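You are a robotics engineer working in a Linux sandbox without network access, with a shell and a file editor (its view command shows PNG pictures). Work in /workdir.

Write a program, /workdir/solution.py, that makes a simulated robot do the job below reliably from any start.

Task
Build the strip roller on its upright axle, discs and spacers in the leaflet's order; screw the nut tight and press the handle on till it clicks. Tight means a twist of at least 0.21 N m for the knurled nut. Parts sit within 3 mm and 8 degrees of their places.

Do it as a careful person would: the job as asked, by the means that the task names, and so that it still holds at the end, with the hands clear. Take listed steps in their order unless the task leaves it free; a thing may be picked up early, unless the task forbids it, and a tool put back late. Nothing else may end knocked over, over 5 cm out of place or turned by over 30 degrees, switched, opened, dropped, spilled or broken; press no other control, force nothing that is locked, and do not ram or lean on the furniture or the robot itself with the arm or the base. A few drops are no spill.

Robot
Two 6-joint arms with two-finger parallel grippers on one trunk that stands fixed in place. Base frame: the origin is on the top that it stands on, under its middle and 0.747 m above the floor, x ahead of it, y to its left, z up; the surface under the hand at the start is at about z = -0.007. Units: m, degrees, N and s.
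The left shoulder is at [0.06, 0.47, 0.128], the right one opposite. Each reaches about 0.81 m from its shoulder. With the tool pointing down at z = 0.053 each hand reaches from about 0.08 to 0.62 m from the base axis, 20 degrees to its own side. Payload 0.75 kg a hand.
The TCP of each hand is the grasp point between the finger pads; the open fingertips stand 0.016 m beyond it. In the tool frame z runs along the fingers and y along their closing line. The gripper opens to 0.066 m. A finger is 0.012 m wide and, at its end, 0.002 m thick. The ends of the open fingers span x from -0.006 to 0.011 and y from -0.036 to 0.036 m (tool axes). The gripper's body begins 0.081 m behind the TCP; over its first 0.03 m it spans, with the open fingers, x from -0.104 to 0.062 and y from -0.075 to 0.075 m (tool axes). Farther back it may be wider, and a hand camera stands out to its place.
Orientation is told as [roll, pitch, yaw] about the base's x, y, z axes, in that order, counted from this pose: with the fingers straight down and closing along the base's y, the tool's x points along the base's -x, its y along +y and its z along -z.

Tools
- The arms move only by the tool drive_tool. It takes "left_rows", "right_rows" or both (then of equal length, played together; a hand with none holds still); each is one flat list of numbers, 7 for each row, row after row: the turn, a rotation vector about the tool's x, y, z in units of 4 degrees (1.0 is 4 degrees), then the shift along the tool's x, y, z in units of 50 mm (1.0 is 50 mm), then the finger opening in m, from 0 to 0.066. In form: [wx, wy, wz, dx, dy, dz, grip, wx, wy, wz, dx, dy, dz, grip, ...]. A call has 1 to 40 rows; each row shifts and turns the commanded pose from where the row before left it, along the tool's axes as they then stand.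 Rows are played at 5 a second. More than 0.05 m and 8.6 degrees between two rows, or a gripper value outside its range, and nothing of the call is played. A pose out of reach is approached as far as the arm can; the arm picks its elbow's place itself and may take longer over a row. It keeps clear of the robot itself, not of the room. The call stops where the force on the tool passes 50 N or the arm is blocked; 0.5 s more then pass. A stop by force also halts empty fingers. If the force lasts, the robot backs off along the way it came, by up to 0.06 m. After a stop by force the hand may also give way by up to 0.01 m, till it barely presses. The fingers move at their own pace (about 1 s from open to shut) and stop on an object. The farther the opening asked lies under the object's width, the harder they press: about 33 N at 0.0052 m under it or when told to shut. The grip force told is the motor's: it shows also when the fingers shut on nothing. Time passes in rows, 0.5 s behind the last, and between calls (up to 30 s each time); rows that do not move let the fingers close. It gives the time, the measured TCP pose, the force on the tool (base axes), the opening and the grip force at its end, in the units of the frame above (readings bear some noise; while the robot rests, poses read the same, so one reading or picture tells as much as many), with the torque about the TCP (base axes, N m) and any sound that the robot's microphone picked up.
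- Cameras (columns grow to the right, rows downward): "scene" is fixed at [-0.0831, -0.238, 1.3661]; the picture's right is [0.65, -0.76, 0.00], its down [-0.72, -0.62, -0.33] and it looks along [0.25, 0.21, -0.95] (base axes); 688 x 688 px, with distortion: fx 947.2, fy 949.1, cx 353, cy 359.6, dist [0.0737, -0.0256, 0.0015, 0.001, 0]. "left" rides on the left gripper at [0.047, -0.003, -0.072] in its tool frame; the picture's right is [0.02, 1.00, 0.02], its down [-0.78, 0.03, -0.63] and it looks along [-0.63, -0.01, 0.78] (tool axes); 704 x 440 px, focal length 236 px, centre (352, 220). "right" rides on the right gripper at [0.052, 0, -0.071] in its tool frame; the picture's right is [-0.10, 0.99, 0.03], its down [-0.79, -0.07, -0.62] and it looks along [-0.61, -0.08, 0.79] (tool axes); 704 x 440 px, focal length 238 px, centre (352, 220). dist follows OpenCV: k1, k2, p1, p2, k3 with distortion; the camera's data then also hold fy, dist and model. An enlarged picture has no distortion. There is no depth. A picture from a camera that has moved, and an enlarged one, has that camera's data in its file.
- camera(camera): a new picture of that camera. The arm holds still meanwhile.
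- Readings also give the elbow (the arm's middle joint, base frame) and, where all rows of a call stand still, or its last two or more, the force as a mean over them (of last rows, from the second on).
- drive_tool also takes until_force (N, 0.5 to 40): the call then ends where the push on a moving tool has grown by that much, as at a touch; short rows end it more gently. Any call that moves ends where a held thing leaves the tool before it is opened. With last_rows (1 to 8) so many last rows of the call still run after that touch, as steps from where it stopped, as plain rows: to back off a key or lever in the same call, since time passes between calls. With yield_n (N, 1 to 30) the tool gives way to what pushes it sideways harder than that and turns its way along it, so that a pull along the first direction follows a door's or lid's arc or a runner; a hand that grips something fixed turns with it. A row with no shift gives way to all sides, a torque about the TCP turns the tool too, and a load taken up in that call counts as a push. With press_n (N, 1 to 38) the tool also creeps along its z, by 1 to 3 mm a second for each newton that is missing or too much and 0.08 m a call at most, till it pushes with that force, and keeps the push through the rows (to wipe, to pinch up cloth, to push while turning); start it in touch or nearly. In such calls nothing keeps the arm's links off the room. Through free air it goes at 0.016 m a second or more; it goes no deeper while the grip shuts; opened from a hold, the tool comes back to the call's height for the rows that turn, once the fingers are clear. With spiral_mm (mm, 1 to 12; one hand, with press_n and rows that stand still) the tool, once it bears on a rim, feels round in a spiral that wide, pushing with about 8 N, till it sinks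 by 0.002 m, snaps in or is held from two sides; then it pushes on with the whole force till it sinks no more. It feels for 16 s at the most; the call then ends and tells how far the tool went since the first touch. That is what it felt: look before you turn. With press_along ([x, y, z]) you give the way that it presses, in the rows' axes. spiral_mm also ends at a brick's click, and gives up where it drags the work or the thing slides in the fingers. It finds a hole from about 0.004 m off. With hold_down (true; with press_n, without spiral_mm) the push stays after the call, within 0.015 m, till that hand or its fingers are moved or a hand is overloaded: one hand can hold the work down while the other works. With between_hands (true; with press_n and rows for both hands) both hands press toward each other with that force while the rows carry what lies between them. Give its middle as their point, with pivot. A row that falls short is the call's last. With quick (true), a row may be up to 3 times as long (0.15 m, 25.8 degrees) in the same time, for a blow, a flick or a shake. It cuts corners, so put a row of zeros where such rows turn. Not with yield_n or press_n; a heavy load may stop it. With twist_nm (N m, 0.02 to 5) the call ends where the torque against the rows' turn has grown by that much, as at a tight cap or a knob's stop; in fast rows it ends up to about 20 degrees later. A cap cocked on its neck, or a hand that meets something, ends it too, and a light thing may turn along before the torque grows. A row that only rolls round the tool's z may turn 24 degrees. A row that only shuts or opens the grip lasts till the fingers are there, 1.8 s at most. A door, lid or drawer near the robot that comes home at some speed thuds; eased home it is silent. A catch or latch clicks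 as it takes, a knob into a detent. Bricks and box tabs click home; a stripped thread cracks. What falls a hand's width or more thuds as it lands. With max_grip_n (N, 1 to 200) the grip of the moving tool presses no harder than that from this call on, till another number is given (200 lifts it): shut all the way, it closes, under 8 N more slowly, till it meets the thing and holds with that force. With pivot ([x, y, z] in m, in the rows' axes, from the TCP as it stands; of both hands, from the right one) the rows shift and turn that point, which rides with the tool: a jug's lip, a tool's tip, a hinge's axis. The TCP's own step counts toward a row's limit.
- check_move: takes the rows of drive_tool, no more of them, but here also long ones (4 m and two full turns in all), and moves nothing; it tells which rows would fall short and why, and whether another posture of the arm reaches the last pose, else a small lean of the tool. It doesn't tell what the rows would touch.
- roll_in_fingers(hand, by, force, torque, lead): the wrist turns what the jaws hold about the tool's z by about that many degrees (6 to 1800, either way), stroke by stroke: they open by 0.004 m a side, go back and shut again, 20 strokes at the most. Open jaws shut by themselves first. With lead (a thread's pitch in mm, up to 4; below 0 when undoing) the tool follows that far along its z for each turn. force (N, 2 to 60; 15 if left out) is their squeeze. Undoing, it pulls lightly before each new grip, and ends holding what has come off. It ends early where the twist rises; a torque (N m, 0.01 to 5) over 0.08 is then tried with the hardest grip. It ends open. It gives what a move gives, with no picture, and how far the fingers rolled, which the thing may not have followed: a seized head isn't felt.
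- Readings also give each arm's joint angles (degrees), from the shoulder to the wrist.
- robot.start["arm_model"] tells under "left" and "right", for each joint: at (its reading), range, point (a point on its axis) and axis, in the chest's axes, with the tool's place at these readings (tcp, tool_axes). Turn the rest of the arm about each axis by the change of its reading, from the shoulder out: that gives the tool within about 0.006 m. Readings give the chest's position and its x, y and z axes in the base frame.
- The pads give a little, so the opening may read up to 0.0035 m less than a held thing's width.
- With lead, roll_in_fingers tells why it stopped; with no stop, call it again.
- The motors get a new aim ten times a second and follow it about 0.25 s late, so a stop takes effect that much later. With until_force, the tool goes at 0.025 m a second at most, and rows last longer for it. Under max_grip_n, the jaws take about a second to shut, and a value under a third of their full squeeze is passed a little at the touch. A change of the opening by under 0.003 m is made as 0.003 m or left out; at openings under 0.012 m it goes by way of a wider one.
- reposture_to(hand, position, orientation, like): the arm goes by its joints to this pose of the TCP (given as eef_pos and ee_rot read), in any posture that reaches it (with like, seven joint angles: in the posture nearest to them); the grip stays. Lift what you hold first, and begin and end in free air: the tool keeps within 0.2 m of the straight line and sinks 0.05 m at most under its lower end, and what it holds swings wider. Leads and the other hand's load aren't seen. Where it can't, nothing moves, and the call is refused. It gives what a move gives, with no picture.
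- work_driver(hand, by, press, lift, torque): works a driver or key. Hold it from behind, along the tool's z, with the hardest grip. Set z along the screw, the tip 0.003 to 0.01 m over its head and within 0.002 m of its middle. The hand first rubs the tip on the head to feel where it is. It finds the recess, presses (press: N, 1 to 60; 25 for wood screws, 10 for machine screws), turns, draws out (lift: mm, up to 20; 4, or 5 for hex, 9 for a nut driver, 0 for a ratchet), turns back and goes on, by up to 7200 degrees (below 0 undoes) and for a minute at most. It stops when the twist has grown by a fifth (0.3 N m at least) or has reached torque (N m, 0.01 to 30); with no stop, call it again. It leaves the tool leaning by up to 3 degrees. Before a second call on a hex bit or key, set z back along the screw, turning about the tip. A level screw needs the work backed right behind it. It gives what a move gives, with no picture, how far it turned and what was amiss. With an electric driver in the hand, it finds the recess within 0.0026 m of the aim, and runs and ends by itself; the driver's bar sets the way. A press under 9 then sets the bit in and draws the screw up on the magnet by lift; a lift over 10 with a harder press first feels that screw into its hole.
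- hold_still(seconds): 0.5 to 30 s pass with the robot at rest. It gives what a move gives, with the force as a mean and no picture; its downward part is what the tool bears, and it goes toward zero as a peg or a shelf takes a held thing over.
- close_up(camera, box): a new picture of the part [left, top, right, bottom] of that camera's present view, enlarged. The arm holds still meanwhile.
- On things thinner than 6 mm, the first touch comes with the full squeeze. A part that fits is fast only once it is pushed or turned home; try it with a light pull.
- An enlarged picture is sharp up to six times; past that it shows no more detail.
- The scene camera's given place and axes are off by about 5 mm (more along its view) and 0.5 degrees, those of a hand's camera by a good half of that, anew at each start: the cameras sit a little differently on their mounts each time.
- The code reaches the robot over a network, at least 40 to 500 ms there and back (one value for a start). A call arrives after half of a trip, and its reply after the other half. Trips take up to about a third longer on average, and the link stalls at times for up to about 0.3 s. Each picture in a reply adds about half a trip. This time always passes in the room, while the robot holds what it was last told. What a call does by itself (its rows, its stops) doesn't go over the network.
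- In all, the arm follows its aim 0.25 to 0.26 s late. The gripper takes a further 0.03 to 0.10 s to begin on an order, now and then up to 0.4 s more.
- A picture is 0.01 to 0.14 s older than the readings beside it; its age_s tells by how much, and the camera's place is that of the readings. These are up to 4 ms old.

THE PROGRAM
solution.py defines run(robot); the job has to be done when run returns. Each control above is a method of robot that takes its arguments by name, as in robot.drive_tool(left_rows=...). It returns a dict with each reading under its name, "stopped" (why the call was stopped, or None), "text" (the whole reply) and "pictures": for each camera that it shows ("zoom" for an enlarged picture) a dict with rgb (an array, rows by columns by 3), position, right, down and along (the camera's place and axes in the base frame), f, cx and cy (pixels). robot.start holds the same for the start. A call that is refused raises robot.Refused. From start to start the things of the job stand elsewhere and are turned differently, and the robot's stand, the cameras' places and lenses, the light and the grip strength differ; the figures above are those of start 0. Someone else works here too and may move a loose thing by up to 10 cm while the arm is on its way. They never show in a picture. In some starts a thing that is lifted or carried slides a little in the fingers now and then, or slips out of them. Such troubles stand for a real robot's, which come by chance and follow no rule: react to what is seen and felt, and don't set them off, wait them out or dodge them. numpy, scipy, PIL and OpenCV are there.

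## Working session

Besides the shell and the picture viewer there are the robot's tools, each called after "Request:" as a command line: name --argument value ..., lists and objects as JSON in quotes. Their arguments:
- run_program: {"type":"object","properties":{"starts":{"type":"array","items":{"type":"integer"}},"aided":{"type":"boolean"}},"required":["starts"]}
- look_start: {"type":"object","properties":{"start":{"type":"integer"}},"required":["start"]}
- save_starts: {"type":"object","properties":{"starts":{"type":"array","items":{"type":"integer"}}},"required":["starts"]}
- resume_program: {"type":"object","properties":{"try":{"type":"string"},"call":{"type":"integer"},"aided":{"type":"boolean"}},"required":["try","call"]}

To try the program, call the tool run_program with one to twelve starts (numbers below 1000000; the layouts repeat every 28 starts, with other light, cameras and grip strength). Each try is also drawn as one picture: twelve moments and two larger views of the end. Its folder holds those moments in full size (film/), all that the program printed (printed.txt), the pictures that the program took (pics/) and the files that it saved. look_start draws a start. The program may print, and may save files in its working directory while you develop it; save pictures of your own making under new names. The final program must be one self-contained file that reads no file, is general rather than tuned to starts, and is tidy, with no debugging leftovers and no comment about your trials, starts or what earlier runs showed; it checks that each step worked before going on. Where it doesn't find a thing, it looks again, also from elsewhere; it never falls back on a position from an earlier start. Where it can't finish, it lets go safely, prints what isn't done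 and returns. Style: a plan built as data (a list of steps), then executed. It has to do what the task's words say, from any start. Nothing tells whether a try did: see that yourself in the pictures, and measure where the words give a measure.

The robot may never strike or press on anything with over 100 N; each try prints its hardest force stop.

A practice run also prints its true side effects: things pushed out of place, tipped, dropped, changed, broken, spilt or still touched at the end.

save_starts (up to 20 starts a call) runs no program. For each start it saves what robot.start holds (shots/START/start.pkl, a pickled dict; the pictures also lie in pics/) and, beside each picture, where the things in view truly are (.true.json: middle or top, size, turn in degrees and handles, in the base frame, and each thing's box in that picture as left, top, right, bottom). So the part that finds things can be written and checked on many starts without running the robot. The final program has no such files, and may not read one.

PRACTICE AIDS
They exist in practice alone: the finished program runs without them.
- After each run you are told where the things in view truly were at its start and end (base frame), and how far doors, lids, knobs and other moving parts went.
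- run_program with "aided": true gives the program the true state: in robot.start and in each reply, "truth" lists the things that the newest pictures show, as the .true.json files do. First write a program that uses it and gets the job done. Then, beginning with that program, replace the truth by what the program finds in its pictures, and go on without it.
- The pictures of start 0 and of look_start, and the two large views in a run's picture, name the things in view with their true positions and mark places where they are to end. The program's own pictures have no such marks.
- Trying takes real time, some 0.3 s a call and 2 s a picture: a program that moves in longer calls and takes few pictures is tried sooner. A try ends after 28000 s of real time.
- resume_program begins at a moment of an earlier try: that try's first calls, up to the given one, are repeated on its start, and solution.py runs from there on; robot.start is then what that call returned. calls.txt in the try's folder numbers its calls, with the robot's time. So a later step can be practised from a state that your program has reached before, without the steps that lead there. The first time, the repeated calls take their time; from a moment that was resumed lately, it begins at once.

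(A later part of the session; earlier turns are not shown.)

```bash
cd /workdir; for d in runs/018*; do echo "== $d $(stat -c %y $d/start.pkl | cut -c12-19)"; grep -v "saved\|  at " $d/log.txt | cut -c1-260; done
```

```text
== runs/018_start28 12:47:21
123 268s calibrated left 13 [0.5 1.3 2.4] 1.0 -7.56
163 398s calibrated right 13 [0.5 1.3 2.7] 1.01 -7.14
163 398s parts 17 346.97
169 426s axle 0.86 [343.2  36.8 251.7] [-0.   0.1]
171 435s   place [ 0.3 -0.2 -0.3] 0.99
171 435s bore -1 0.73
171 435s pick handle [226.1  -5.    4.9] right 124.6 -15.0 15.7
173 439s   place [-0.1  0.2 -0. ] 1.0
184 453s   place [ 0.   0.  -0.2] 1.0
188 460s   load [-0.2 -0.2  0. ] [ 0.1 -0.3 -0.3] 0.99 22.4
192 470s   axle False [0. 0. 0.] [343.2  36.8 251.7] [-0.   0.1]
192 470s EXC on)(step.kind) | File "solution.py", line 1888, in slide_on | self.thread(hand, self.line_up(hand)) | File "solution.py", line 1813, in line_up | raise Trouble("the axle's tip is not to be seen") | <run_path>.Trouble: the axle's tip is not to be s
193 470s   load [ 0.   0.1 -0.1] [ 0.  -0.  -0.1] 0.94 22.4
197 477s   axle False [0. 0. 0.] [343.2  36.8 251.7] [-0.   0.1]
197 477s EXC on)(step.kind) | File "solution.py", line 1888, in slide_on | self.thread(hand, self.line_up(hand)) | File "solution.py", line 1813, in line_up | raise Trouble("the axle's tip is not to be seen") | <run_path>.Trouble: the axle's tip is not to be s
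197 477s [Step(action='slide_on', kind='handle'), Step(action='press_home', kind='handle')]
198 481s drive_tool ['heard: thud, thud']
200 481s   seat [ 0.  -0.  -1.3] 0.14 -49.74
200 481s None
200 481s set down handle [ 220.  -112.5    4.9] 19.77
202 491s   load [ 0.  -0.1 -0.2] [-0.  -0.2  0. ] 0.0 66.0
213 510s 418.39
== runs/018_start31 12:46:59
121 226s calibrated left 13 [0.6 1.4 3.2] 0.92 -3.14
158 344s calibrated right 13 [0.6 1.4 3.7] 0.92 -3.12
158 344s parts 15 337.39
164 367s axle 0.93 [340.4  38.1 234.1] [-0.1  0.1]
166 375s   place [ 0.3 -0.   0.1] 0.91
166 375s bore -1 0.01
166 375s pick handle [ 243.7 -113.2    8.3] right -68.46 -30.0 18.83
168 384s   place [-0.4  0.4 -0.1] 1.0
173 390s   place [-0.3 -0.1 -0.1] 1.0
177 397s   load [-1.2 -0.2 -0.4] [-0.4 -0.1  0.7] 1.0 20.4
182 410s   axle True [0.1 0.5 0. ] [340.5  38.7 234.1] [-0.1  0.1]
184 413s   load [ 0.1 -0.1 -0.2] [ 0.  -1.  -0.1] 0.97 20.3
193 425s   lower [ 1.  -1.6  0.2] [2.  1.6 3.2] [-0.1  0.7  0.1 -0.1 -0.1  0.1]
194 425s   load [-0.1  0.1  0.1] [ 0.1  1.  -0.2] 0.98 20.3
195 427s   lower -11.48 [ 1.6 -0.4  3.4] [3.1 4.9 6.7] [-0.2  0.8  0.5  0.1  0.2 -0.6]
199 431s   seat [ 0.  -0.1  4.5] 0.99 2.34
209 451s press left [-57.1   7.3  75.    0.1  61.9  -0.2] [-0.9 -0.8  1.1] [ 6.8 -8.7  7.6]
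210 452s push 8 [-2.3  1.2  0.9] [-0.   0.1 -0.1] [-2.6  3.6  5.4] [0.1 1.7 0.3 0.  0.8 0.1]
211 453s push 14 [-2.4  1.5  0. ] [ 0.5  0.4 -0.1] [-5.5  5.9 11.6] [0.1 2.3 1.6 0.1 0.7 0.1]
212 454s drive_tool ['heard: snap']
212 454s push 20 [-2.9  2.  -0.8] [ 0.6  0.5 -0.1] [ 1.9 -0.5 23.6] [ 0.   3.2  2.5 -0.   1.3  0.1]
213 455s push 25 [-2.2  1.7 -0.8] [ 0.5  0.4 -0.1] [ 2.  -4.  32.2] [ 0.1  3.7  3.1  0.   1.6 -0. ]
214 456s push 30 [-1.8  0.5 -0.9] [ 0.2  0.2 -0.1] [ 2.5 -2.8 35.8] [ 0.1  4.2  3.2 -0.   2.   0. ]
215 457s push 34 [-1.7  0.5 -0.9] [0.2 0.2 0. ] [-0.9  2.6 30.6] [ 0.1  4.5  3.4 -0.1  2.   0.2]
216 458s push 38 [-1.8  0.5 -1. ] [0.2 0.2 0. ] [ 0.9 -0.2 40.6] [ 0.2  5.3  4.  -0.   2.5  0.2]
217 458s push 41 [-1.7  0.4 -1. ] [0.2 0.2 0. ] [ 1.1 -3.2 46. ] [ 0.2  5.5  4.3 -0.   2.6  0.2]
219 462s EXC ack (most recent call last): | File "solution.py", line 2047, in execute | getattr(job, step.action)(step.kind) | File "solution.py", line 1993, in press_home | raise Trouble(f"the {kind} did not click") | <run_path>.Trouble: the handle did not cl
227 475s press left [-56.7   7.5  74.7  -0.6  62.3   0.2] [ 0.7 -0.3  0. ] [ 4.6 -9.7  6.5]
228 476s push 8 [ 0.1  0.8 -0.3] [-0.   0.5  0.1] [-2.8  4.   4.4] [-0.2  1.2  0.9  0.5  0.4 -0.1]
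229 477s push 14 [ 0.4  0.4 -0.5] [0.1 0.5 0.1] [-2.5  3.6 16.9] [-0.2  2.   2.1  0.5  0.9 -0.1]
230 478s push 20 [ 0.3  0.6 -0.6] [0.2 0.6 0.1] [-0.1  0.9 22. ] [-0.2  2.6  2.9  0.4  1.2 -0.1]
231 479s push 25 [ 0.7  0.  -0.5] [ 0.1  0.4 -0. ] [ 4.5 -5.8 34.8] [-0.2  3.2  3.4  0.4  1.8 -0.2]
232 480s push 30 [ 0.8  0.  -0.5] [ 0.1  0.4 -0. ] [ 0.3  0.  31.4] [-0.2  3.7  3.6  0.4  1.6 -0.2]
233 481s push 34 [ 0.8  0.  -0.6] [ 0.1  0.4 -0. ] [ 4.4 -5.6 41.7] [-0.1  4.2  4.   0.4  1.9 -0.2]
234 482s push 38 [ 1.  -0.2 -0.6] [ 0.1  0.3 -0. ] [-0.5  1.2 38.2] [-0.1  4.6  4.   0.4  1.9 -0.2]
235 483s push 41 [ 1.5 -0.1 -0.7] [ 0.1  0.2 -0.1] [ 0.9  0.2 41.4] [-0.1  5.   4.4  0.4  2.2 -0.3]
237 486s EXC ack (most recent call last): | File "solution.py", line 2047, in execute | getattr(job, step.action)(step.kind) | File "solution.py", line 1993, in press_home | raise Trouble(f"the {kind} did not click") | <run_path>.Trouble: the handle did not cl
239 490s [Step(action='press_home', kind='handle')]
242 493s   seat [-0.3 -0.2 13. ] 1.0 -0.47
242 493s 0.01
243 498s 444.82
== runs/018_start32 12:47:00
89 106s no way left [  5.8 -13.4  80.5  -2.6 111.7  -1.2] [ -83.    40.9   61.9   42.3   78.4 -142.4] [ 0.7  0.3 -0.  -2.4 -1.  -1.2] [-32.1  35. ]
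89 106s no way left [  5.8 -13.4  80.5  -2.6 111.7  -1.2] [ -72.3   45.4   41.1   23.4   88.8 -165.9] [ 0.7  0.3 -0.  -2.4 -1.  -1.2] [-32.1  35. ]
89 106s no way left [  5.8 -13.4  80.5  -2.6 111.7  -1.2] [ -80.9   50.9   40.7   35.7   92.5 -111.6] [ 0.7  0.3 -0.  -2.4 -1.  -1.2] [-32.1  32.1]
89 106s no way left [  5.8 -13.4  80.5  -2.6 111.7  -1.2] [ -77.4   57.7   36.9   40.1   93.6 -146.3] [ 0.7  0.3 -0.  -2.4 -1.  -1.2] [-32.1  26. ]
89 106s no way left [  5.8 -13.4  80.5  -2.6 111.7  -1.2] [ -67.8   20.5  103.4   40.4   25.9 -107. ] [ 0.7  0.3 -0.  -2.4 -1.  -1.2] [-32.1  28.8]
89 106s no way left [  5.8 -13.4  80.5  -2.6 111.7  -1.2] [ -70.5   23.    98.8   42.8   34.1 -115.9] [ 0.7  0.3 -0.  -2.4 -1.  -1.2] [-32.1  35. ]
89 106s no way left [  5.8 -13.4  80.5  -2.6 111.7  -1.2] [ -81.1   20.5   98.6   51.2   47.8 -133.8] [ 0.7  0.3 -0.  -2.4 -1.  -1.2] [-32.1  31.9]
89 106s no way left [  5.8 -13.4  80.5  -2.6 111.7  -1.2] [ -79.9   19.4   99.    47.7   46.7 -119.3] [ 0.7  0.3 -0.  -2.4 -1.  -1.2] [-32.1  30.9]
89 106s no way left [  5.8 -13.4  80.5  -2.6 111.7  -1.2] [ -83.6   39.5   65.6   42.9   76.7 -126.2] [ 0.7  0.3 -0.  -2.4 -1.  -1.2] [-32.1  35. ]
89 106s no way left [  5.8 -13.4  80.5  -2.6 111.7  -1.2] [-81.5  34.2  76.6  -7.1  36.3 152.9] [ 0.7  0.3 -0.  -2.4 -1.  -1.2] [-32.1  33.7]
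89 106s no way left [  5.8 -13.4  80.5  -2.6 111.7  -1.2] [-91.5  33.8  80.6  29.4  33.5 -82.7] [ 0.7  0.3 -0.  -2.4 -1.  -1.2] [-32.1  27.6]
89 106s no way left [  5.8 -13.4  80.5  -2.6 111.7  -1.2] [-85.   45.1  51.    4.4  63.1 146.5] [ 0.7  0.3 -0.  -2.4 -1.  -1.2] [-32.1  28.5]
89 106s no way left [  5.8 -13.4  80.5  -2.6 111.7  -1.2] [ -83.4   27.3   83.7   35.    87.1 -164.8] [ 0.7  0.3 -0.  -2.4 -1.  -1.2] [-32.1  35. ]
89 106s no way left [  5.8 -13.4  80.5  -2.6 111.7  -1.2] [ -86.    29.6   83.8   37.6   88.5 -154.1] [ 0.7  0.3 -0.  -2.4 -1.  -1.2] [-32.1  34.5]
89 106s no way left [  5.8 -13.4  80.5  -2.6 111.7  -1.2] [ -68.1   37.8   57.3   16.8  103.2 -165.1] [ 0.7  0.3 -0.  -2.4 -1.  -1.2] [-32.1  35. ]
89 106s no way left [  5.8 -13.4  80.5  -2.6 111.7  -1.2] [ -84.8   18.5  100.4   30.8   72.2 -150.6] [ 0.7  0.3 -0.  -2.4 -1.  -1.2] [-32.1  27. ]
89 106s no way left [  5.8 -13.4  80.5  -2.6 111.7  -1.2] [ -86.3   20.6   98.9   32.6   74.7 -145. ] [ 0.7  0.3 -0.  -2.4 -1.  -1.2] [-32.1  28.6]
89 106s no way left [  5.8 -13.4  80.5  -2.6 111.7  -1.2] [ -79.    28.6   82.8   21.3   87.8 -164.1] [ 0.7  0.3 -0.  -2.4 -1.  -1.2] [-32.1  35. ]
89 106s no way left [  5.8 -13.4  80.5  -2.6 111.7  -1.2] [ -44.2   12.8  103.3    7.1   98.6 -149.9] [ 0.7  0.3 -0.  -2.4 -1.  -1.2] [-32.1  35. ]
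89 106s no way left [  5.8 -13.4  80.5  -2.6 111.7  -1.2] [ -38.7   14.2  101.5    4.7   99.8 -157.5] [ 0.7  0.3 -0.  -2.4 -1.  -1.2] [-32.1  35. ]
89 106s no way left [  5.8 -13.4  80.5  -2.6 111.7  -1.2] [ -56.8   11.1  107.7   11.7   97.4 -121.2] [ 0.7  0.3 -0.  -2.4 -1.  -1.2] [-32.1  30. ]
89 106s no way left [  5.8 -13.4  80.5  -2.6 111.7  -1.2] [-67.8  17.5 106.9  -4.6  16.7 153.5] [ 0.7  0.3 -0.  -2.4 -1.  -1.2] [-32.1  35. ]
89 106s no way left [  5.8 -13.4  80.5  -2.6 111.7  -1.2] [-63.6  19.2 102.5 -23.7  25.3 163.6] [ 0.7  0.3 -0.  -2.4 -1.  -1.2] [-32.1  35. ]
89 106s no way left [  5.8 -13.4  80.5  -2.6 111.7  -1.2] [ -76.7   25.4   87.4   22.3   44.7 -167.5] [ 0.7  0.3 -0.  -2.4 -1.  -1.2] [-32.1  35. ]
89 106s no way left [  5.8 -13.4  80.5  -2.6 111.7  -1.2] [ -78.    17.5   97.4   31.7   88.9 -165.6] [ 0.7  0.3 -0.  -2.4 -1.  -1.2] [-32.1  30. ]
89 106s no way left [  5.8 -13.4  80.5  -2.6 111.7  -1.2] [ -70.4   16.2   93.2   24.8   89.4 -170.7] [ 0.7  0.3 -0.  -2.4 -1.  -1.2] [-32.1  33.2]
89 106s no way left [  5.8 -13.4  80.5  -2.6 111.7  -1.2] [ -68.    19.6   88.1   22.1   93.1 -162.8] [ 0.7  0.3 -0.  -2.4 -1.  -1.2] [-32.1  35. ]
89 106s no way left [  5.8 -13.4  80.5  -2.6 111.7  -1.2] [ -48.4   10.   117.6   12.5   89.4 -162.8] [ 0.7  0.3 -0.  -2.4 -1.  -1.2] [-32.1  31.5]
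89 106s no way left [  5.8 -13.4  80.5  -2.6 111.7  -1.2] [-39.2  10.3 115.6   7.5  91.5 141.6] [ 0.7  0.3 -0.  -2.4 -1.  -1.2] [-32.1  31.9]
89 106s no way left [  5.8 -13.4  80.5  -2.6 111.7  -1.2] [-36.1  11.6 114.4   5.5  92.7 137.6] [ 0.7  0.3 -0.  -2.4 -1.  -1.2] [-32.1  31.7]
89 106s no way left [  5.8 -13.4  80.5  -2.6 111.7  -1.2] [ -41.3   22.4   89.8   14.6  102.1 -156. ] [ 0.7  0.3 -0.  -2.4 -1.  -1.2] [-32.1  32. ]
89 106s no way left [  5.8 -13.4  80.5  -2.6 111.7  -1.2] [ -42.9    8.7  102.5   14.8   91.  -150.2] [ 0.7  0.3 -0.  -2.4 -1.  -1.2] [-32.1  28.7]
89 106s no way left [  5.8 -13.4  80.5  -2.6 111.7  -1.2] [ -42.7   15.5   96.5   14.9   96.4 -151.3] [ 0.7  0.3 -0.  -2.4 -1.  -1.2] [-32.1  35. ]
89 106s no way left [  5.8 -13.4  80.5  -2.6 111.7  -1.2] [ -69.5   22.8   95.7   13.7   95.3 -164.4] [ 0.7  0.3 -0.  -2.4 -1.  -1.2] [-32.1  35. ]
89 106s no way left [  5.8 -13.4  80.5  -2.6 111.7  -1.2] [ -62.6   16.2  100.6    6.8   88.8 -166.1] [ 0.7  0.3 -0.  -2.4 -1.  -1.2] [-32.1  35. ]
89 106s no way left [  5.8 -13.4  80.5  -2.6 111.7  -1.2] [ -73.3   21.8   98.1   16.7   93.5 -136.5] [ 0.7  0.3 -0.  -2.4 -1.  -1.2] [-32.1  35. ]
89 106s no way left [  5.8 -13.4  80.5  -2.6 111.7  -1.2] [ -54.5   10.8  105.9   23.    91.2 -151. ] [ 0.7  0.3 -0.  -2.4 -1.  -1.2] [-32.1  30.3]
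89 106s no way left [  5.8 -13.4  80.5  -2.6 111.7  -1.2] [ -51.3   10.8  104.3   20.9   91.6 -151.3] [ 0.7  0.3 -0.  -2.4 -1.  -1.2] [-32.1  32. ]
89 106s no way left [  5.8 -13.4  80.5  -2.6 111.7  -1.2] [ -45.8    8.1  104.    17.6   90.3 -159.9] [ 0.7  0.3 -0.  -2.4 -1.  -1.2] [-32.1  25.6]
89 106s no way left [  5.8 -13.4  80.5  -2.6 111.7  -1.2] [-29.9   9.7 121.3 -56.9  18.8 -66.1] [ 0.7  0.3 -0.  -2.4 -1.  -1.2] [-32.1  33.8]
89 106s no way left [  5.8 -13.4  80.5  -2.6 111.7  -1.2] [-32.    9.8 118.8 -37.9  18.9 -96. ] [ 0.7  0.3 -0.  -2.4 -1.  -1.2] [-32.1  25.5]
89 106s no way left [  5.8 -13.4  80.5  -2.6 111.7  -1.2] [-32.1   9.8 118.8 -38.3  19.2 -80. ] [ 0.7  0.3 -0.  -2.4 -1.  -1.2] [-32.1  32.8]
89 106s no way left [  5.8 -13.4  80.5  -2.6 111.7  -1.2] [ -53.4   13.6  103.    22.1   93.5 -147.2] [ 0.7  0.3 -0.  -2.4 -1.  -1.2] [-32.1  35. ]
89 106s no way left [  5.8 -13.4  80.5  -2.6 111.7  -1.2] [ -8.4  26.   84.6  -8.1 106.7 168.6] [ 0.7  0.3 -0.  -2.4 -1.  -1.2] [-32.1  35. ]
89 106s no way left [  5.8 -13.4  80.5  -2.6 111.7  -1.2] [   7.7   16.4  100.   -20.9   95.8 -170.7] [ 0.7  0.3 -0.  -2.4 -1.  -1.2] [-32.1  35. ]
89 106s no way left [  5.8 -13.4  80.5  -2.6 111.7  -1.2] [ -65.3   18.1  105.6   40.6   73.6 -164.5] [ 0.7  0.3 -0.  -2.4 -1.  -1.2] [-32.1  25.2]
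89 106s no way left [  5.8 -13.4  80.5  -2.6 111.7  -1.2] [ -62.4   11.1  111.8   38.    64.6 -154. ] [ 0.7  0.3 -0.  -2.4 -1.  -1.2] [-32.1  26.3]
89 106s no way left [  5.8 -13.4  80.5  -2.6 111.7  -1.2] [ -64.2   11.4  113.2   40.6   64.6 -135.8] [ 0.7  0.3 -0.  -2.4 -1.  -1.2] [-32.1  26.2]
89 106s no way left [  5.8 -13.4  80.5  -2.6 111.7  -1.2] [ -48.    14.2   92.4   11.    93.4 -160.4] [ 0.7  0.3 -0.  -2.4 -1.  -1.2] [-32.1  35. ]
89 106s no way left [  5.8 -13.4  80.5  -2.6 111.7  -1.2] [ -66.6   12.2  102.8   22.3   90.9 -103. ] [ 0.7  0.3 -0.  -2.4 -1.  -1.2] [-32.1  27.2]
89 106s no way left [  5.8 -13.4  80.5  -2.6 111.7  -1.2] [ -54.    15.3   93.3   14.4   93.9 -139.7] [ 0.7  0.3 -0.  -2.4 -1.  -1.2] [-32.1  25.7]
89 106s no way left [  5.8 -13.4  80.5  -2.6 111.7  -1.2] [ -81.6   21.8  101.7   49.3   32.4 -111.7] [ 0.7  0.3 -0.  -2.4 -1.  -1.2] [-32.1  32.7]
89 106s no way left [  5.8 -13.4  80.5  -2.6 111.7  -1.2] [ -72.7   21.6   94.8   13.4   34.  -166.4] [ 0.7  0.3 -0.  -2.4 -1.  -1.2] [-32.1  35. ]
89 106s no way left [  5.8 -13.4  80.5  -2.6 111.7  -1.2] [ -71.4   20.4   97.6    9.7   29.9 -161.9] [ 0.7  0.3 -0.  -2.4 -1.  -1.2] [-32.1  35. ]
89 106s no way left [  5.8 -13.4  80.5  -2.6 111.7  -1.2] [-30.7   9.9  99.1 -11.   49.5 169.6] [ 0.7  0.3 -0.  -2.4 -1.  -1.2] [-32.1  35. ]
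89 106s no way left [  5.8 -13.4  80.5  -2.6 111.7  -1.2] [-29.2  11.   97.8 -13.   51.7 161. ] [ 0.7  0.3 -0.  -2.4 -1.  -1.2] [-32.1  35. ]
89 106s no way left [  5.8 -13.4  80.5  -2.6 111.7  -1.2] [-14.5  10.4 111.3 -45.2  49.2 136.2] [ 0.7  0.3 -0.  -2.4 -1.  -1.2] [-32.1  35. ]
89 106s no way left [  5.8 -13.4  80.5  -2.6 111.7  -1.2] [ -88.4   37.7   68.4   15.1   45.4 -164.9] [ 0.7  0.3 -0.  -2.4 -1.  -1.2] [-32.1  30.6]
89 106s no way left [  5.8 -13.4  80.5  -2.6 111.7  -1.2] [-84.5  33.7  77.3   4.7  35.1 151.8] [ 0.7  0.3 -0.  -2.4 -1.  -1.2] [-32.1  25.2]
89 106s no way left [  5.8 -13.4  80.5  -2.6 111.7  -1.2] [ -83.3   44.6   52.1   -1.2   61.  -156.4] [ 0.7  0.3 -0.  -2.4 -1.  -1.2] [-32.1  32.1]
89 106s no way left [  5.8 -13.4  80.5  -2.6 111.7  -1.2] [ -81.4   16.6  101.2   33.8   87.2 -150.9] [ 0.7  0.3 -0.  -2.4 -1.  -1.2] [-32.1  27. ]
89 106s no way left [  5.8 -13.4  80.5  -2.6 111.7  -1.2] [ -69.    25.2   82.6   23.8   98.3 -168.2] [ 0.7  0.3 -0.  -2.4 -1.  -1.2] [-32.1  35. ]
89 106s no way left [  5.8 -13.4  80.5  -2.6 111.7  -1.2] [ -70.9   12.3   97.6   24.5   85.5 -161.3] [ 0.7  0.3 -0.  -2.4 -1.  -1.2] [-32.1  25.3]
89 106s no way left [  5.8 -13.4  80.5  -2.6 111.7  -1.2] [ -70.8   14.9  103.2   25.5   63.6 -154.6] [ 0.7  0.3 -0.  -2.4 -1.  -1.2] [-32.1  30.1]
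89 106s no way left [  5.8 -13.4  80.5  -2.6 111.7  -1.2] [ -78.4   22.9   98.    35.8   73.7 -135.4] [ 0.7  0.3 -0.  -2.4 -1.  -1.2] [-32.1  26.7]
89 106s no way left [  5.8 -13.4  80.5  -2.6 111.7  -1.2] [ -73.4   22.2   94.4   27.8   74.3 -150.3] [ 0.7  0.3 -0.  -2.4 -1.  -1.2] [-32.1  30.1]
89 106s no way left [  5.8 -13.4  80.5  -2.6 111.7  -1.2] [-73.9  14.6 102.1  21.   97.2 168.2] [ 0.7  0.3 -0.  -2.4 -1.  -1.2] [-32.1  27.6]
89 106s no way left [  5.8 -13.4  80.5  -2.6 111.7  -1.2] [ -56.3   22.2   90.1    7.6  104.1 -162.9] [ 0.7  0.3 -0.  -2.4 -1.  -1.2] [-32.1  35. ]
89 106s no way left [  5.8 -13.4  80.5  -2.6 111.7  -1.2] [ -60.9   16.7   95.8    9.4   99.5 -148.5] [ 0.7  0.3 -0.  -2.4 -1.  -1.2] [-32.1  35. ]
89 106s no way left [  5.8 -13.4  80.5  -2.6 111.7  -1.2] [ -63.1   11.3  112.3   14.4   87.9 -168.9] [ 0.7  0.3 -0.  -2.4 -1.  -1.2] [-32.1  26.5]
< truncated lines 138-243 >
....8] [-2.5 27.5]
125 231s no way right [ -0.8 -10.2  77.7  -7.5 114.4  -1.1] [ 55.2  16.2 102.2 -23.3  43.5 146.1] [ 2.4  0.3  0.4 -7.1  1.6 -2.8] [-2.5 33.8]
125 231s no way right [ -0.8 -10.2  77.7  -7.5 114.4  -1.1] [ 59.2  11.  109.3  -7.8  95.5 144. ] [ 2.4  0.3  0.4 -7.1  1.6 -2.8] [-2.5 27.3]
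125 231s no way right [ -0.8 -10.2  77.7  -7.5 114.4  -1.1] [ 54.2  12.1 107.6  -5.9  96.1 152.8] [ 2.4  0.3  0.4 -7.1  1.6 -2.8] [-2.5 26.7]
125 231s no way right [ -0.8 -10.2  77.7  -7.5 114.4  -1.1] [ 74.9   4.7 120.7 -30.8  57.1 157.5] [ 2.4  0.3  0.4 -7.1  1.6 -2.8] [-2.5 25.5]
125 231s no way right [ -0.8 -10.2  77.7  -7.5 114.4  -1.1] [ 78.1  13.1 112.2 -32.3  68.5 154.9] [ 2.4  0.3  0.4 -7.1  1.6 -2.8] [-2.5 33.5]
125 231s no way right [ -0.8 -10.2  77.7  -7.5 114.4  -1.1] [ 77.6  24.2  98.6 -29.9  82.9 164.7] [ 2.4  0.3  0.4 -7.1  1.6 -2.8] [-2.5 35. ]
125 231s no way right [ -0.8 -10.2  77.7  -7.5 114.4  -1.1] [ 56.6  10.8 106.9 -29.3  77.8 164.4] [ 2.4  0.3  0.4 -7.1  1.6 -2.8] [-2.5 25.7]
125 231s no way right [ -0.8 -10.2  77.7  -7.5 114.4  -1.1] [ 55.4  12.1 104.6 -28.2  79.2 166.6] [ 2.4  0.3  0.4 -7.1  1.6 -2.8] [-2.5 27.2]
125 231s no way right [ -0.8 -10.2  77.7  -7.5 114.4  -1.1] [ 55.5  11.9 104.9 -27.2  79.4 152.8] [ 2.4  0.3  0.4 -7.1  1.6 -2.8] [-2.5 27. ]
125 231s no way right [ -0.8 -10.2  77.7  -7.5 114.4  -1.1] [ 37.3  17.9 100.3 -13.3  79.5 165.9] [ 2.4  0.3  0.4 -7.1  1.6 -2.8] [-2.5 33.8]
125 231s no way right [ -0.8 -10.2  77.7  -7.5 114.4  -1.1] [ 41.4  22.5  96.6 -18.   84.9 161.2] [ 2.4  0.3  0.4 -7.1  1.6 -2.8] [-2.5 35. ]
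125 231s no way right [ -0.8 -10.2  77.7  -7.5 114.4  -1.1] [ 55.3  11.3 118.9 -36.9  68.9  98.2] [ 2.4  0.3  0.4 -7.1  1.6 -2.8] [-2.5 26. ]
125 231s no way right [ -0.8 -10.2  77.7  -7.5 114.4  -1.1] [ 44.1  28.   80.  -17.6  97.4 169.2] [ 2.4  0.3  0.4 -7.1  1.6 -2.8] [-2.5 35. ]
125 231s no way right [ -0.8 -10.2  77.7  -7.5 114.4  -1.1] [ 59.5  13.1 106.8 -29.7  80.7 130. ] [ 2.4  0.3  0.4 -7.1  1.6 -2.8] [-2.5 31. ]
125 231s no way right [ -0.8 -10.2  77.7  -7.5 114.4  -1.1] [ 37.7  37.7  65.6 -11.3 108.6 164. ] [ 2.4  0.3  0.4 -7.1  1.6 -2.8] [-2.5 35. ]
125 231s no way right [ -0.8 -10.2  77.7  -7.5 114.4  -1.1] [ 58.8  11.6 117.2 -50.7  29.1 126.9] [ 2.4  0.3  0.4 -7.1  1.6 -2.8] [-2.5 27.9]
125 231s no way right [ -0.8 -10.2  77.7  -7.5 114.4  -1.1] [ 53.7  16.3 101.3 -19.6  43.8 163.2] [ 2.4  0.3  0.4 -7.1  1.6 -2.8] [-2.5 33.6]
125 231s no way right [ -0.8 -10.2  77.7  -7.5 114.4  -1.1] [ 49.7  16.7  99.   -9.   45.3 166.8] [ 2.4  0.3  0.4 -7.1  1.6 -2.8] [-2.5 33.9]
125 231s no way right [ -0.8 -10.2  77.7  -7.5 114.4  -1.1] [ 58.1  11.4 103.9 -29.4  44.2 106.1] [ 2.4  0.3  0.4 -7.1  1.6 -2.8] [-2.5 27.2]
125 231s no way right [ -0.8 -10.2  77.7  -7.5 114.4  -1.1] [  46.6   41.6   43.4   -8.4   92.4 -156. ] [ 2.4  0.3  0.4 -7.1  1.6 -2.8] [-2.5 32.6]
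125 231s no way right [ -0.8 -10.2  77.7  -7.5 114.4  -1.1] [  28.4   44.    44.3   21.7   93.  -159.3] [ 2.4  0.3  0.4 -7.1  1.6 -2.8] [-2.5 34.5]
125 231s no way right [ -0.8 -10.2  77.7  -7.5 114.4  -1.1] [  45.2   38.    65.8    4.9   53.6 -158.2] [ 2.4  0.3  0.4 -7.1  1.6 -2.8] [-2.5 31.1]
125 231s no way right [ -0.8 -10.2  77.7  -7.5 114.4  -1.1] [  46.7   30.5   83.7   -0.1   33.2 -125.1] [ 2.4  0.3  0.4 -7.1  1.6 -2.8] [-2.5 27.2]
125 231s no way right [ -0.8 -10.2  77.7  -7.5 114.4  -1.1] [  41.8   40.3   62.1   13.5   58.  -157.9] [ 2.4  0.3  0.4 -7.1  1.6 -2.8] [-2.5 35. ]
125 231s no way right [ -0.8 -10.2  77.7  -7.5 114.4  -1.1] [ 49.2  20.4  95.6 -41.4  58.5 135.6] [ 2.4  0.3  0.4 -7.1  1.6 -2.8] [-2.5 35. ]
125 231s no way right [ -0.8 -10.2  77.7  -7.5 114.4  -1.1] [ 33.9  22.   79.9 -13.3  64.1 168.5] [ 2.4  0.3  0.4 -7.1  1.6 -2.8] [-2.5 35. ]
125 231s no way right [ -0.8 -10.2  77.7  -7.5 114.4  -1.1] [  42.6   49.6   37.9  -32.1  101.2 -129.8] [ 2.4  0.3  0.4 -7.1  1.6 -2.8] [-2.5 31.7]
125 231s no way right [ -0.8 -10.2  77.7  -7.5 114.4  -1.1] [  41.9   30.6   85.    20.9   32.3 -158.4] [ 2.4  0.3  0.4 -7.1  1.6 -2.8] [-2.5 27.4]
125 231s no way right [ -0.8 -10.2  77.7  -7.5 114.4  -1.1] [ 44.6  53.   35.4   7.1  80.4 139. ] [ 2.4  0.3  0.4 -7.1  1.6 -2.8] [-2.5 27.4]
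125 231s no way right [ -0.8 -10.2  77.7  -7.5 114.4  -1.1] [ 39.7  34.4  76.7  26.8  43.8 125.3] [ 2.4  0.3  0.4 -7.1  1.6 -2.8] [-2.5 26.5]
125 231s no way right [ -0.8 -10.2  77.7  -7.5 114.4  -1.1] [ 47.7  12.8 108.6 -46.4  45.6 133.8] [ 2.4  0.3  0.4 -7.1  1.6 -2.8] [-2.5 25.4]
125 231s no way right [ -0.8 -10.2  77.7  -7.5 114.4  -1.1] [  44.2   52.1   35.1  -35.6  103.7 -122.4] [ 2.4  0.3  0.4 -7.1  1.6 -2.8] [-2.5 30. ]
125 231s no way right [ -0.8 -10.2  77.7  -7.5 114.4  -1.1] [ 46.1  21.1  90.4 -34.3  60.4 142. ] [ 2.4  0.3  0.4 -7.1  1.6 -2.8] [-2.5 35. ]
125 231s no way right [ -0.8 -10.2  77.7  -7.5 114.4  -1.1] [ 81.4   7.6 122.1 -40.4  60.2 155.3] [ 2.4  0.3  0.4 -7.1  1.6 -2.8] [-2.5 25.5]
125 231s no way right [ -0.8 -10.2  77.7  -7.5 114.4  -1.1] [ 81.9  10.9 118.3 -38.6  65.  130. ] [ 2.4  0.3  0.4 -7.1  1.6 -2.8] [-2.5 31.1]
125 231s no way right [ -0.8 -10.2  77.7  -7.5 114.4  -1.1] [ 69.6   9.7 111.2 -21.2  65.2 168.9] [ 2.4  0.3  0.4 -7.1  1.6 -2.8] [-2.5 30. ]
125 231s no way right [ -0.8 -10.2  77.7  -7.5 114.4  -1.1] [  67.9   20.2   90.3    9.9   30.3 -154.6] [ 2.4  0.3  0.4 -7.1  1.6 -2.8] [-2.5 35. ]
125 231s no way right [ -0.8 -10.2  77.7  -7.5 114.4  -1.1] [ 76.   46.4  35.   -6.3  80.2 161.6] [ 2.4  0.3  0.4 -7.1  1.6 -2.8] [-2.5 35. ]
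125 231s no way right [ -0.8 -10.2  77.7  -7.5 114.4  -1.1] [  80.    40.    49.   -18.5   71.2 -148.9] [ 2.4  0.3  0.4 -7.1  1.6 -2.8] [-2.5 35. ]
125 231s no way right [ -0.8 -10.2  77.7  -7.5 114.4  -1.1] [ 54.4  13.3 108.2 -25.5  35.4 162. ] [ 2.4  0.3  0.4 -7.1  1.6 -2.8] [-2.5 29.1]
125 231s no way right [ -0.8 -10.2  77.7  -7.5 114.4  -1.1] [ 62.6  16.  110.2 -48.5  41.3 117.6] [ 2.4  0.3  0.4 -7.1  1.6 -2.8] [-2.5 30.1]
125 231s no way right [ -0.8 -10.2  77.7  -7.5 114.4  -1.1] [ 52.2  12.6 108.7 -18.1  33.8 133.5] [ 2.4  0.3  0.4 -7.1  1.6 -2.8] [-2.5 27.2]
125 231s no way right [ -0.8 -10.2  77.7  -7.5 114.4  -1.1] [  68.8   18.8   95.5   15.    93.8 -161.8] [ 2.4  0.3  0.4 -7.1  1.6 -2.8] [-2.5 32.1]
125 231s no way right [ -0.8 -10.2  77.7  -7.5 114.4  -1.1] [  62.3   17.6   99.8   20.1   91.7 -162.5] [ 2.4  0.3  0.4 -7.1  1.6 -2.8] [-2.5 35. ]
125 231s no way right [ -0.8 -10.2  77.7  -7.5 114.4  -1.1] [  60.    15.5  103.    21.3   89.7 -155.8] [ 2.4  0.3  0.4 -7.1  1.6 -2.8] [-2.5 34.1]
125 231s no way right [ -0.8 -10.2  77.7  -7.5 114.4  -1.1] [ 81.7   7.3 122.8 -40.4  60.  132.1] [ 2.4  0.3  0.4 -7.1  1.6 -2.8] [-2.5 25.5]
125 231s no way right [ -0.8 -10.2  77.7  -7.5 114.4  -1.1] [ 76.6  26.4  95.1 -28.5  86.1 167.9] [ 2.4  0.3  0.4 -7.1  1.6 -2.8] [-2.5 35. ]
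125 231s no way right [ -0.8 -10.2  77.7  -7.5 114.4  -1.1] [ 80.6   9.7 118.6 -36.9  63.7 123.6] [ 2.4  0.3  0.4 -7.1  1.6 -2.8] [-2.5 33.9]
125 231s no way right [ -0.8 -10.2  77.7  -7.5 114.4  -1.1] [ 61.7  11.2 108.4 -41.   42.5 109.8] [ 2.4  0.3  0.4 -7.1  1.6 -2.8] [-2.5 28.9]
125 231s no way right [ -0.8 -10.2  77.7  -7.5 114.4  -1.1] [ 53.2  13.   97.1 -18.5  46.3 143.3] [ 2.4  0.3  0.4 -7.1  1.6 -2.8] [-2.5 28.2]
125 231s no way right [ -0.8 -10.2  77.7  -7.5 114.4  -1.1] [ 45.9  13.9  92.8  -4.1  48.4 156.4] [ 2.4  0.3  0.4 -7.1  1.6 -2.8] [-2.5 26.8]
125 231s no way right [ -0.8 -10.2  77.7  -7.5 114.4  -1.1] [  36.2   16.   106.6   25.7   28.  -163.8] [ 2.4  0.3  0.4 -7.1  1.6 -2.8] [-2.5 28.6]
125 231s no way right [ -0.8 -10.2  77.7  -7.5 114.4  -1.1] [ 52.9  15.2 113.  -49.7  24.2 107.6] [ 2.4  0.3  0.4 -7.1  1.6 -2.8] [-2.5 29.7]
125 231s no way right [ -0.8 -10.2  77.7  -7.5 114.4  -1.1] [  38.4   16.   105.2   16.    28.6 -164.5] [ 2.4  0.3  0.4 -7.1  1.6 -2.8] [-2.5 29.3]
125 231s no way right [ -0.8 -10.2  77.7  -7.5 114.4  -1.1] [ 82.2  36.6  57.1 -19.8  64.5 164.7] [ 2.4  0.3  0.4 -7.1  1.6 -2.8] [-2.5 35. ]
125 231s no way right [ -0.8 -10.2  77.7  -7.5 114.4  -1.1] [ 74.8  23.9  80.8  -4.2  40.8 148.3] [ 2.4  0.3  0.4 -7.1  1.6 -2.8] [-2.5 35. ]
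125 231s no way right [ -0.8 -10.2  77.7  -7.5 114.4  -1.1] [ 86.   47.5  38.6 -23.2  81.2 118.3] [ 2.4  0.3  0.4 -7.1  1.6 -2.8] [-2.5 30.9]
125 231s no way right [ -0.8 -10.2  77.7  -7.5 114.4  -1.1] [ 91.2   8.9 103.5 -24.9  53.5 150.9] [ 2.4  0.3  0.4 -7.1  1.6 -2.8] [-2.5 27.5]
125 231s no way right [ -0.8 -10.2  77.7  -7.5 114.4  -1.1] [  84.    46.4   39.5  -16.2  106.2 -151.5] [ 2.4  0.3  0.4 -7.1  1.6 -2.8] [-2.5 32.4]
125 231s no way right [ -0.8 -10.2  77.7  -7.5 114.4  -1.1] [ 81.2  44.7  41.3  -7.7 104.2 159.7] [ 2.4  0.3  0.4 -7.1  1.6 -2.8] [-2.5 35. ]
125 231s calibrated right 1 [0.6 1.2 3.5] 0.98 -5.35
125 231s parts 17 452.49
125 231s no way right [ -0.8 -10.2  77.7  -7.5 114.4  -1.1] [ 79.5   8.3 100.6 -71.1  55.4  67.2] [ 2.4  0.3  0.4 -7.1  1.6 -2.8] [-2.5 32.9]
125 231s no way right [ -0.8 -10.2  77.7  -7.5 114.4  -1.1] [ 74.5   5.2  96.5 -52.1  49.7  73.8] [ 2.4  0.3  0.4 -7.1  1.6 -2.8] [-2.5 26.6]
125 231s no way right [ -0.8 -10.2  77.7  -7.5 114.4  -1.1] [ 79.5  11.8  91.  -60.8  62.5  70. ] [ 2.4  0.3  0.4 -7.1  1.6 -2.8] [-2.5 35. ]
132 272s axle 0.9 [357.6  -7.8 246.1] [-0.  -0.1]
133 277s no way right [ -4.8 -12.9  79.3  -0.2 113.   -0. ] [ 53.7  11.7 119.1  -6.5  85.2 160.9] [ 2.4  0.3  0.4 -7.1  1.6 -2.8] [-0.6 26. ]
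133 277s no way right [ -4.8 -12.9  79.3  -0.2 113.   -0. ] [ 50.7  15.  116.2  -4.1  88.3 140.4] [ 2.4  0.3  0.4 -7.1  1.6 -2.8] [-0.6 27.3]
133 277s no way right [ -4.8 -12.9  79.3  -0.2 113.   -0. ] [ 61.1  15.8 117.4 -12.   88.4 145.6] [ 2.4  0.3  0.4 -7.1  1.6 -2.8] [-0.6 29.4]
133 277s no way right [ -4.8 -12.9  79.3  -0.2 113.   -0. ] [ 57.8   9.9 121.1  -9.6  83.4 160.2] [ 2.4  0.3  0.4 -7.1  1.6 -2.8] [-0.6 25.1]
133 277s no way right [ -4.8 -12.9  79.3  -0.2 113.   -0. ] [  67.4   13.2  121.2  -16.9   85.5 -168.8] [ 2.4  0.3  0.4 -7.1  1.6 -2.8] [-0.6 27.4]
133 277s no way right [ -4.8 -12.9  79.3  -0.2 113.   -0. ] [ 49.2  12.4 118.1  -2.7  86.1  46.7] [ 2.4  0.3  0.4 -7.1  1.6 -2.8] [-0.6 25.4]
133 277s EXC h(kind) | File "solution.py", line 1761, in fetch | self.find_bore(self.map.loose(kind)[0]) | File "solution.py", line 1747, in find_bore | raise Trouble("the handle's bore is not to be seen") | <run_path>.Trouble: the handle's bore is not to be s
133 277s no way right [ -4.8 -12.9  79.3  -0.2 113.   -0. ] [ 57.7  15.8 116.6  -9.4  88.6 135.5] [ 2.4  0.3  0.4 -7.1  1.6 -2.8] [-0.6 25.6]
133 277s no way right [ -4.8 -12.9  79.3  -0.2 113.   -0. ] [ 51.8  15.2 116.2  -5.   88.4 152.5] [ 2.4  0.3  0.4 -7.1  1.6 -2.8] [-0.6 31.5]
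133 277s no way right [ -4.8 -12.9  79.3  -0.2 113.   -0. ] [ 51.6  12.9 117.9  -4.8  86.4 163.7] [ 2.4  0.3  0.4 -7.1  1.6 -2.8] [-0.6 27.3]
133 277s no way right [ -4.8 -12.9  79.3  -0.2 113.   -0. ] [ 54.9  13.3 118.   -7.3  86.5 149.1] [ 2.4  0.3  0.4 -7.1  1.6 -2.8] [-0.6 29.3]
133 277s no way right [ -4.8 -12.9  79.3  -0.2 113.   -0. ] [ 62.5  13.1 119.8 -13.1  85.8 153.5] [ 2.4  0.3  0.4 -7.1  1.6 -2.8] [-0.6 32.2]
133 277s no way right [ -4.8 -12.9  79.3  -0.2 113.   -0. ] [ 55.4  17.2 115.1  -7.7  90.1 143.3] [ 2.4  0.3  0.4 -7.1  1.6 -2.8] [-0.6 26.8]
133 277s EXC h(kind) | File "solution.py", line 1761, in fetch | self.find_bore(self.map.loose(kind)[0]) | File "solution.py", line 1747, in find_bore | raise Trouble("the handle's bore is not to be seen") | <run_path>.Trouble: the handle's bore is not to be s
133 277s [Step(action='slide_on', kind='handle'), Step(action='press_home', kind='handle')]
133 277s no way right [ -4.8 -12.9  79.3  -0.2 113.   -0. ] [ 84.3  31.9  65.3 -63.4  89.7 113.3] [ 2.4  0.3  0.4 -7.1  1.6 -2.8] [-0.6 35. ]
133 277s no way right [ -4.8 -12.9  79.3  -0.2 113.   -0. ] [  30.6   38.    54.2   62.4   96.9 -115.9] [ 2.4  0.3  0.4 -7.1  1.6 -2.8] [-0.6 35. ]
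133 277s no way right [ -4.8 -12.9  79.3  -0.2 113.   -0. ] [ 82.1  13.7  91.6 -64.1  66.1  86.6] [ 2.4  0.3  0.4 -7.1  1.6 -2.8] [-0.6 35. ]
137 313s   seat [-0.  -0.   4.1] 0.11 21.57
137 313s None
138 318s 532.69
== runs/018_start35 12:46:53
126 246s calibrated left 13 [0.5 1.5 2.9] 0.92 -4.7
161 354s calibrated right 13 [0.6 1.6 3.7] 0.92 -4.91
161 354s parts 17 338.45
167 380s axle 0.9 [371.8  39.  232.6] [0.  0.1]
169 387s   place [-0.5 -0.4  0.1] 0.76
169 387s bore -1 0.04
169 387s pick handle [ 345.6 -224.4    5.8] right 60.48 10.0 16.61
171 390s   place [0.3 0.7 0. ] 0.98
176 396s   place [-0.2 -0.3 -0. ] 0.96
180 402s   load [0.8 0.  0.9] [-0.  -1.9 -0.2] 0.98 20.1
185 415s   axle False [0. 0. 0.] [371.8  39.  232.6] [0.  0.1]
185 415s EXC on)(step.kind) | File "solution.py", line 1888, in slide_on | self.thread(hand, self.line_up(hand)) | File "solution.py", line 1813, in line_up | raise Trouble("the axle's tip is not to be seen") | <run_path>.Trouble: the axle's tip is not to be s
186 415s   load [ 0.1 -0.  -0. ] [ 0. -0.  0.] 0.96 20.1
190 420s   axle False [0. 0. 0.] [371.8  39.  232.6] [0.  0.1]
190 420s EXC on)(step.kind) | File "solution.py", line 1888, in slide_on | self.thread(hand, self.line_up(hand)) | File "solution.py", line 1813, in line_up | raise Trouble("the axle's tip is not to be seen") | <run_path>.Trouble: the axle's tip is not to be s
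190 420s [Step(action='slide_on', kind='handle'), Step(action='press_home', kind='handle')]
194 436s   seat [-0.   0.   0.5] 0.22 -37.63
194 436s None
195 443s 406.53
== runs/018_start52 12:46:59
122 255s calibrated left 13 [0.7 1.5 2.9] 1.04 -5.69
157 366s calibrated right 13 [0.7 1.6 3.1] 1.04 -5.99
157 366s parts 17 340.84
163 389s axle 0.87 [368.9  63.  260.7] [-0.2 -0. ]
165 397s   place [-2.2  1.3  0.1] 0.76
165 397s bore -1 0.84
165 397s pick handle [394.2 -71.6   3.4] right 95.37 10.0 11.92
167 400s   place [ 0.2 -1.9  0.2] 0.87
171 406s   place [ 0.2 -1.5  0.6] 0.75
175 413s   load [ 0.3  0.4 -2.8] [0.  0.3 0.2] 0.99 23.0
179 425s   axle False [0. 0. 0.] [368.9  63.  260.7] [-0.2 -0. ]
179 425s EXC on)(step.kind) | File "solution.py", line 1888, in slide_on | self.thread(hand, self.line_up(hand)) | File "solution.py", line 1813, in line_up | raise Trouble("the axle's tip is not to be seen") | <run_path>.Trouble: the axle's tip is not to be s
180 425s   load [ 0.  -0.1  0.9] [-0.  -0.9 -0.1] 0.88 23.0
184 432s   axle False [0. 0. 0.] [368.9  63.  260.7] [-0.2 -0. ]
184 432s EXC on)(step.kind) | File "solution.py", line 1888, in slide_on | self.thread(hand, self.line_up(hand)) | File "solution.py", line 1813, in line_up | raise Trouble("the axle's tip is not to be seen") | <run_path>.Trouble: the axle's tip is not to be s
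184 432s [Step(action='slide_on', kind='handle'), Step(action='press_home', kind='handle')]
185 442s drive_tool ['heard: thud, thud']
188 444s   seat [ 0. -0. -1.] 0.05 -39.52
188 444s None
188 444s set down handle [160.  -33.9   6.5] 18.67
190 452s   load [ -8.5  -0.1 -13.7] [-0.1 32.8  0.3] 0.14 65.8
197 469s 409.71
```

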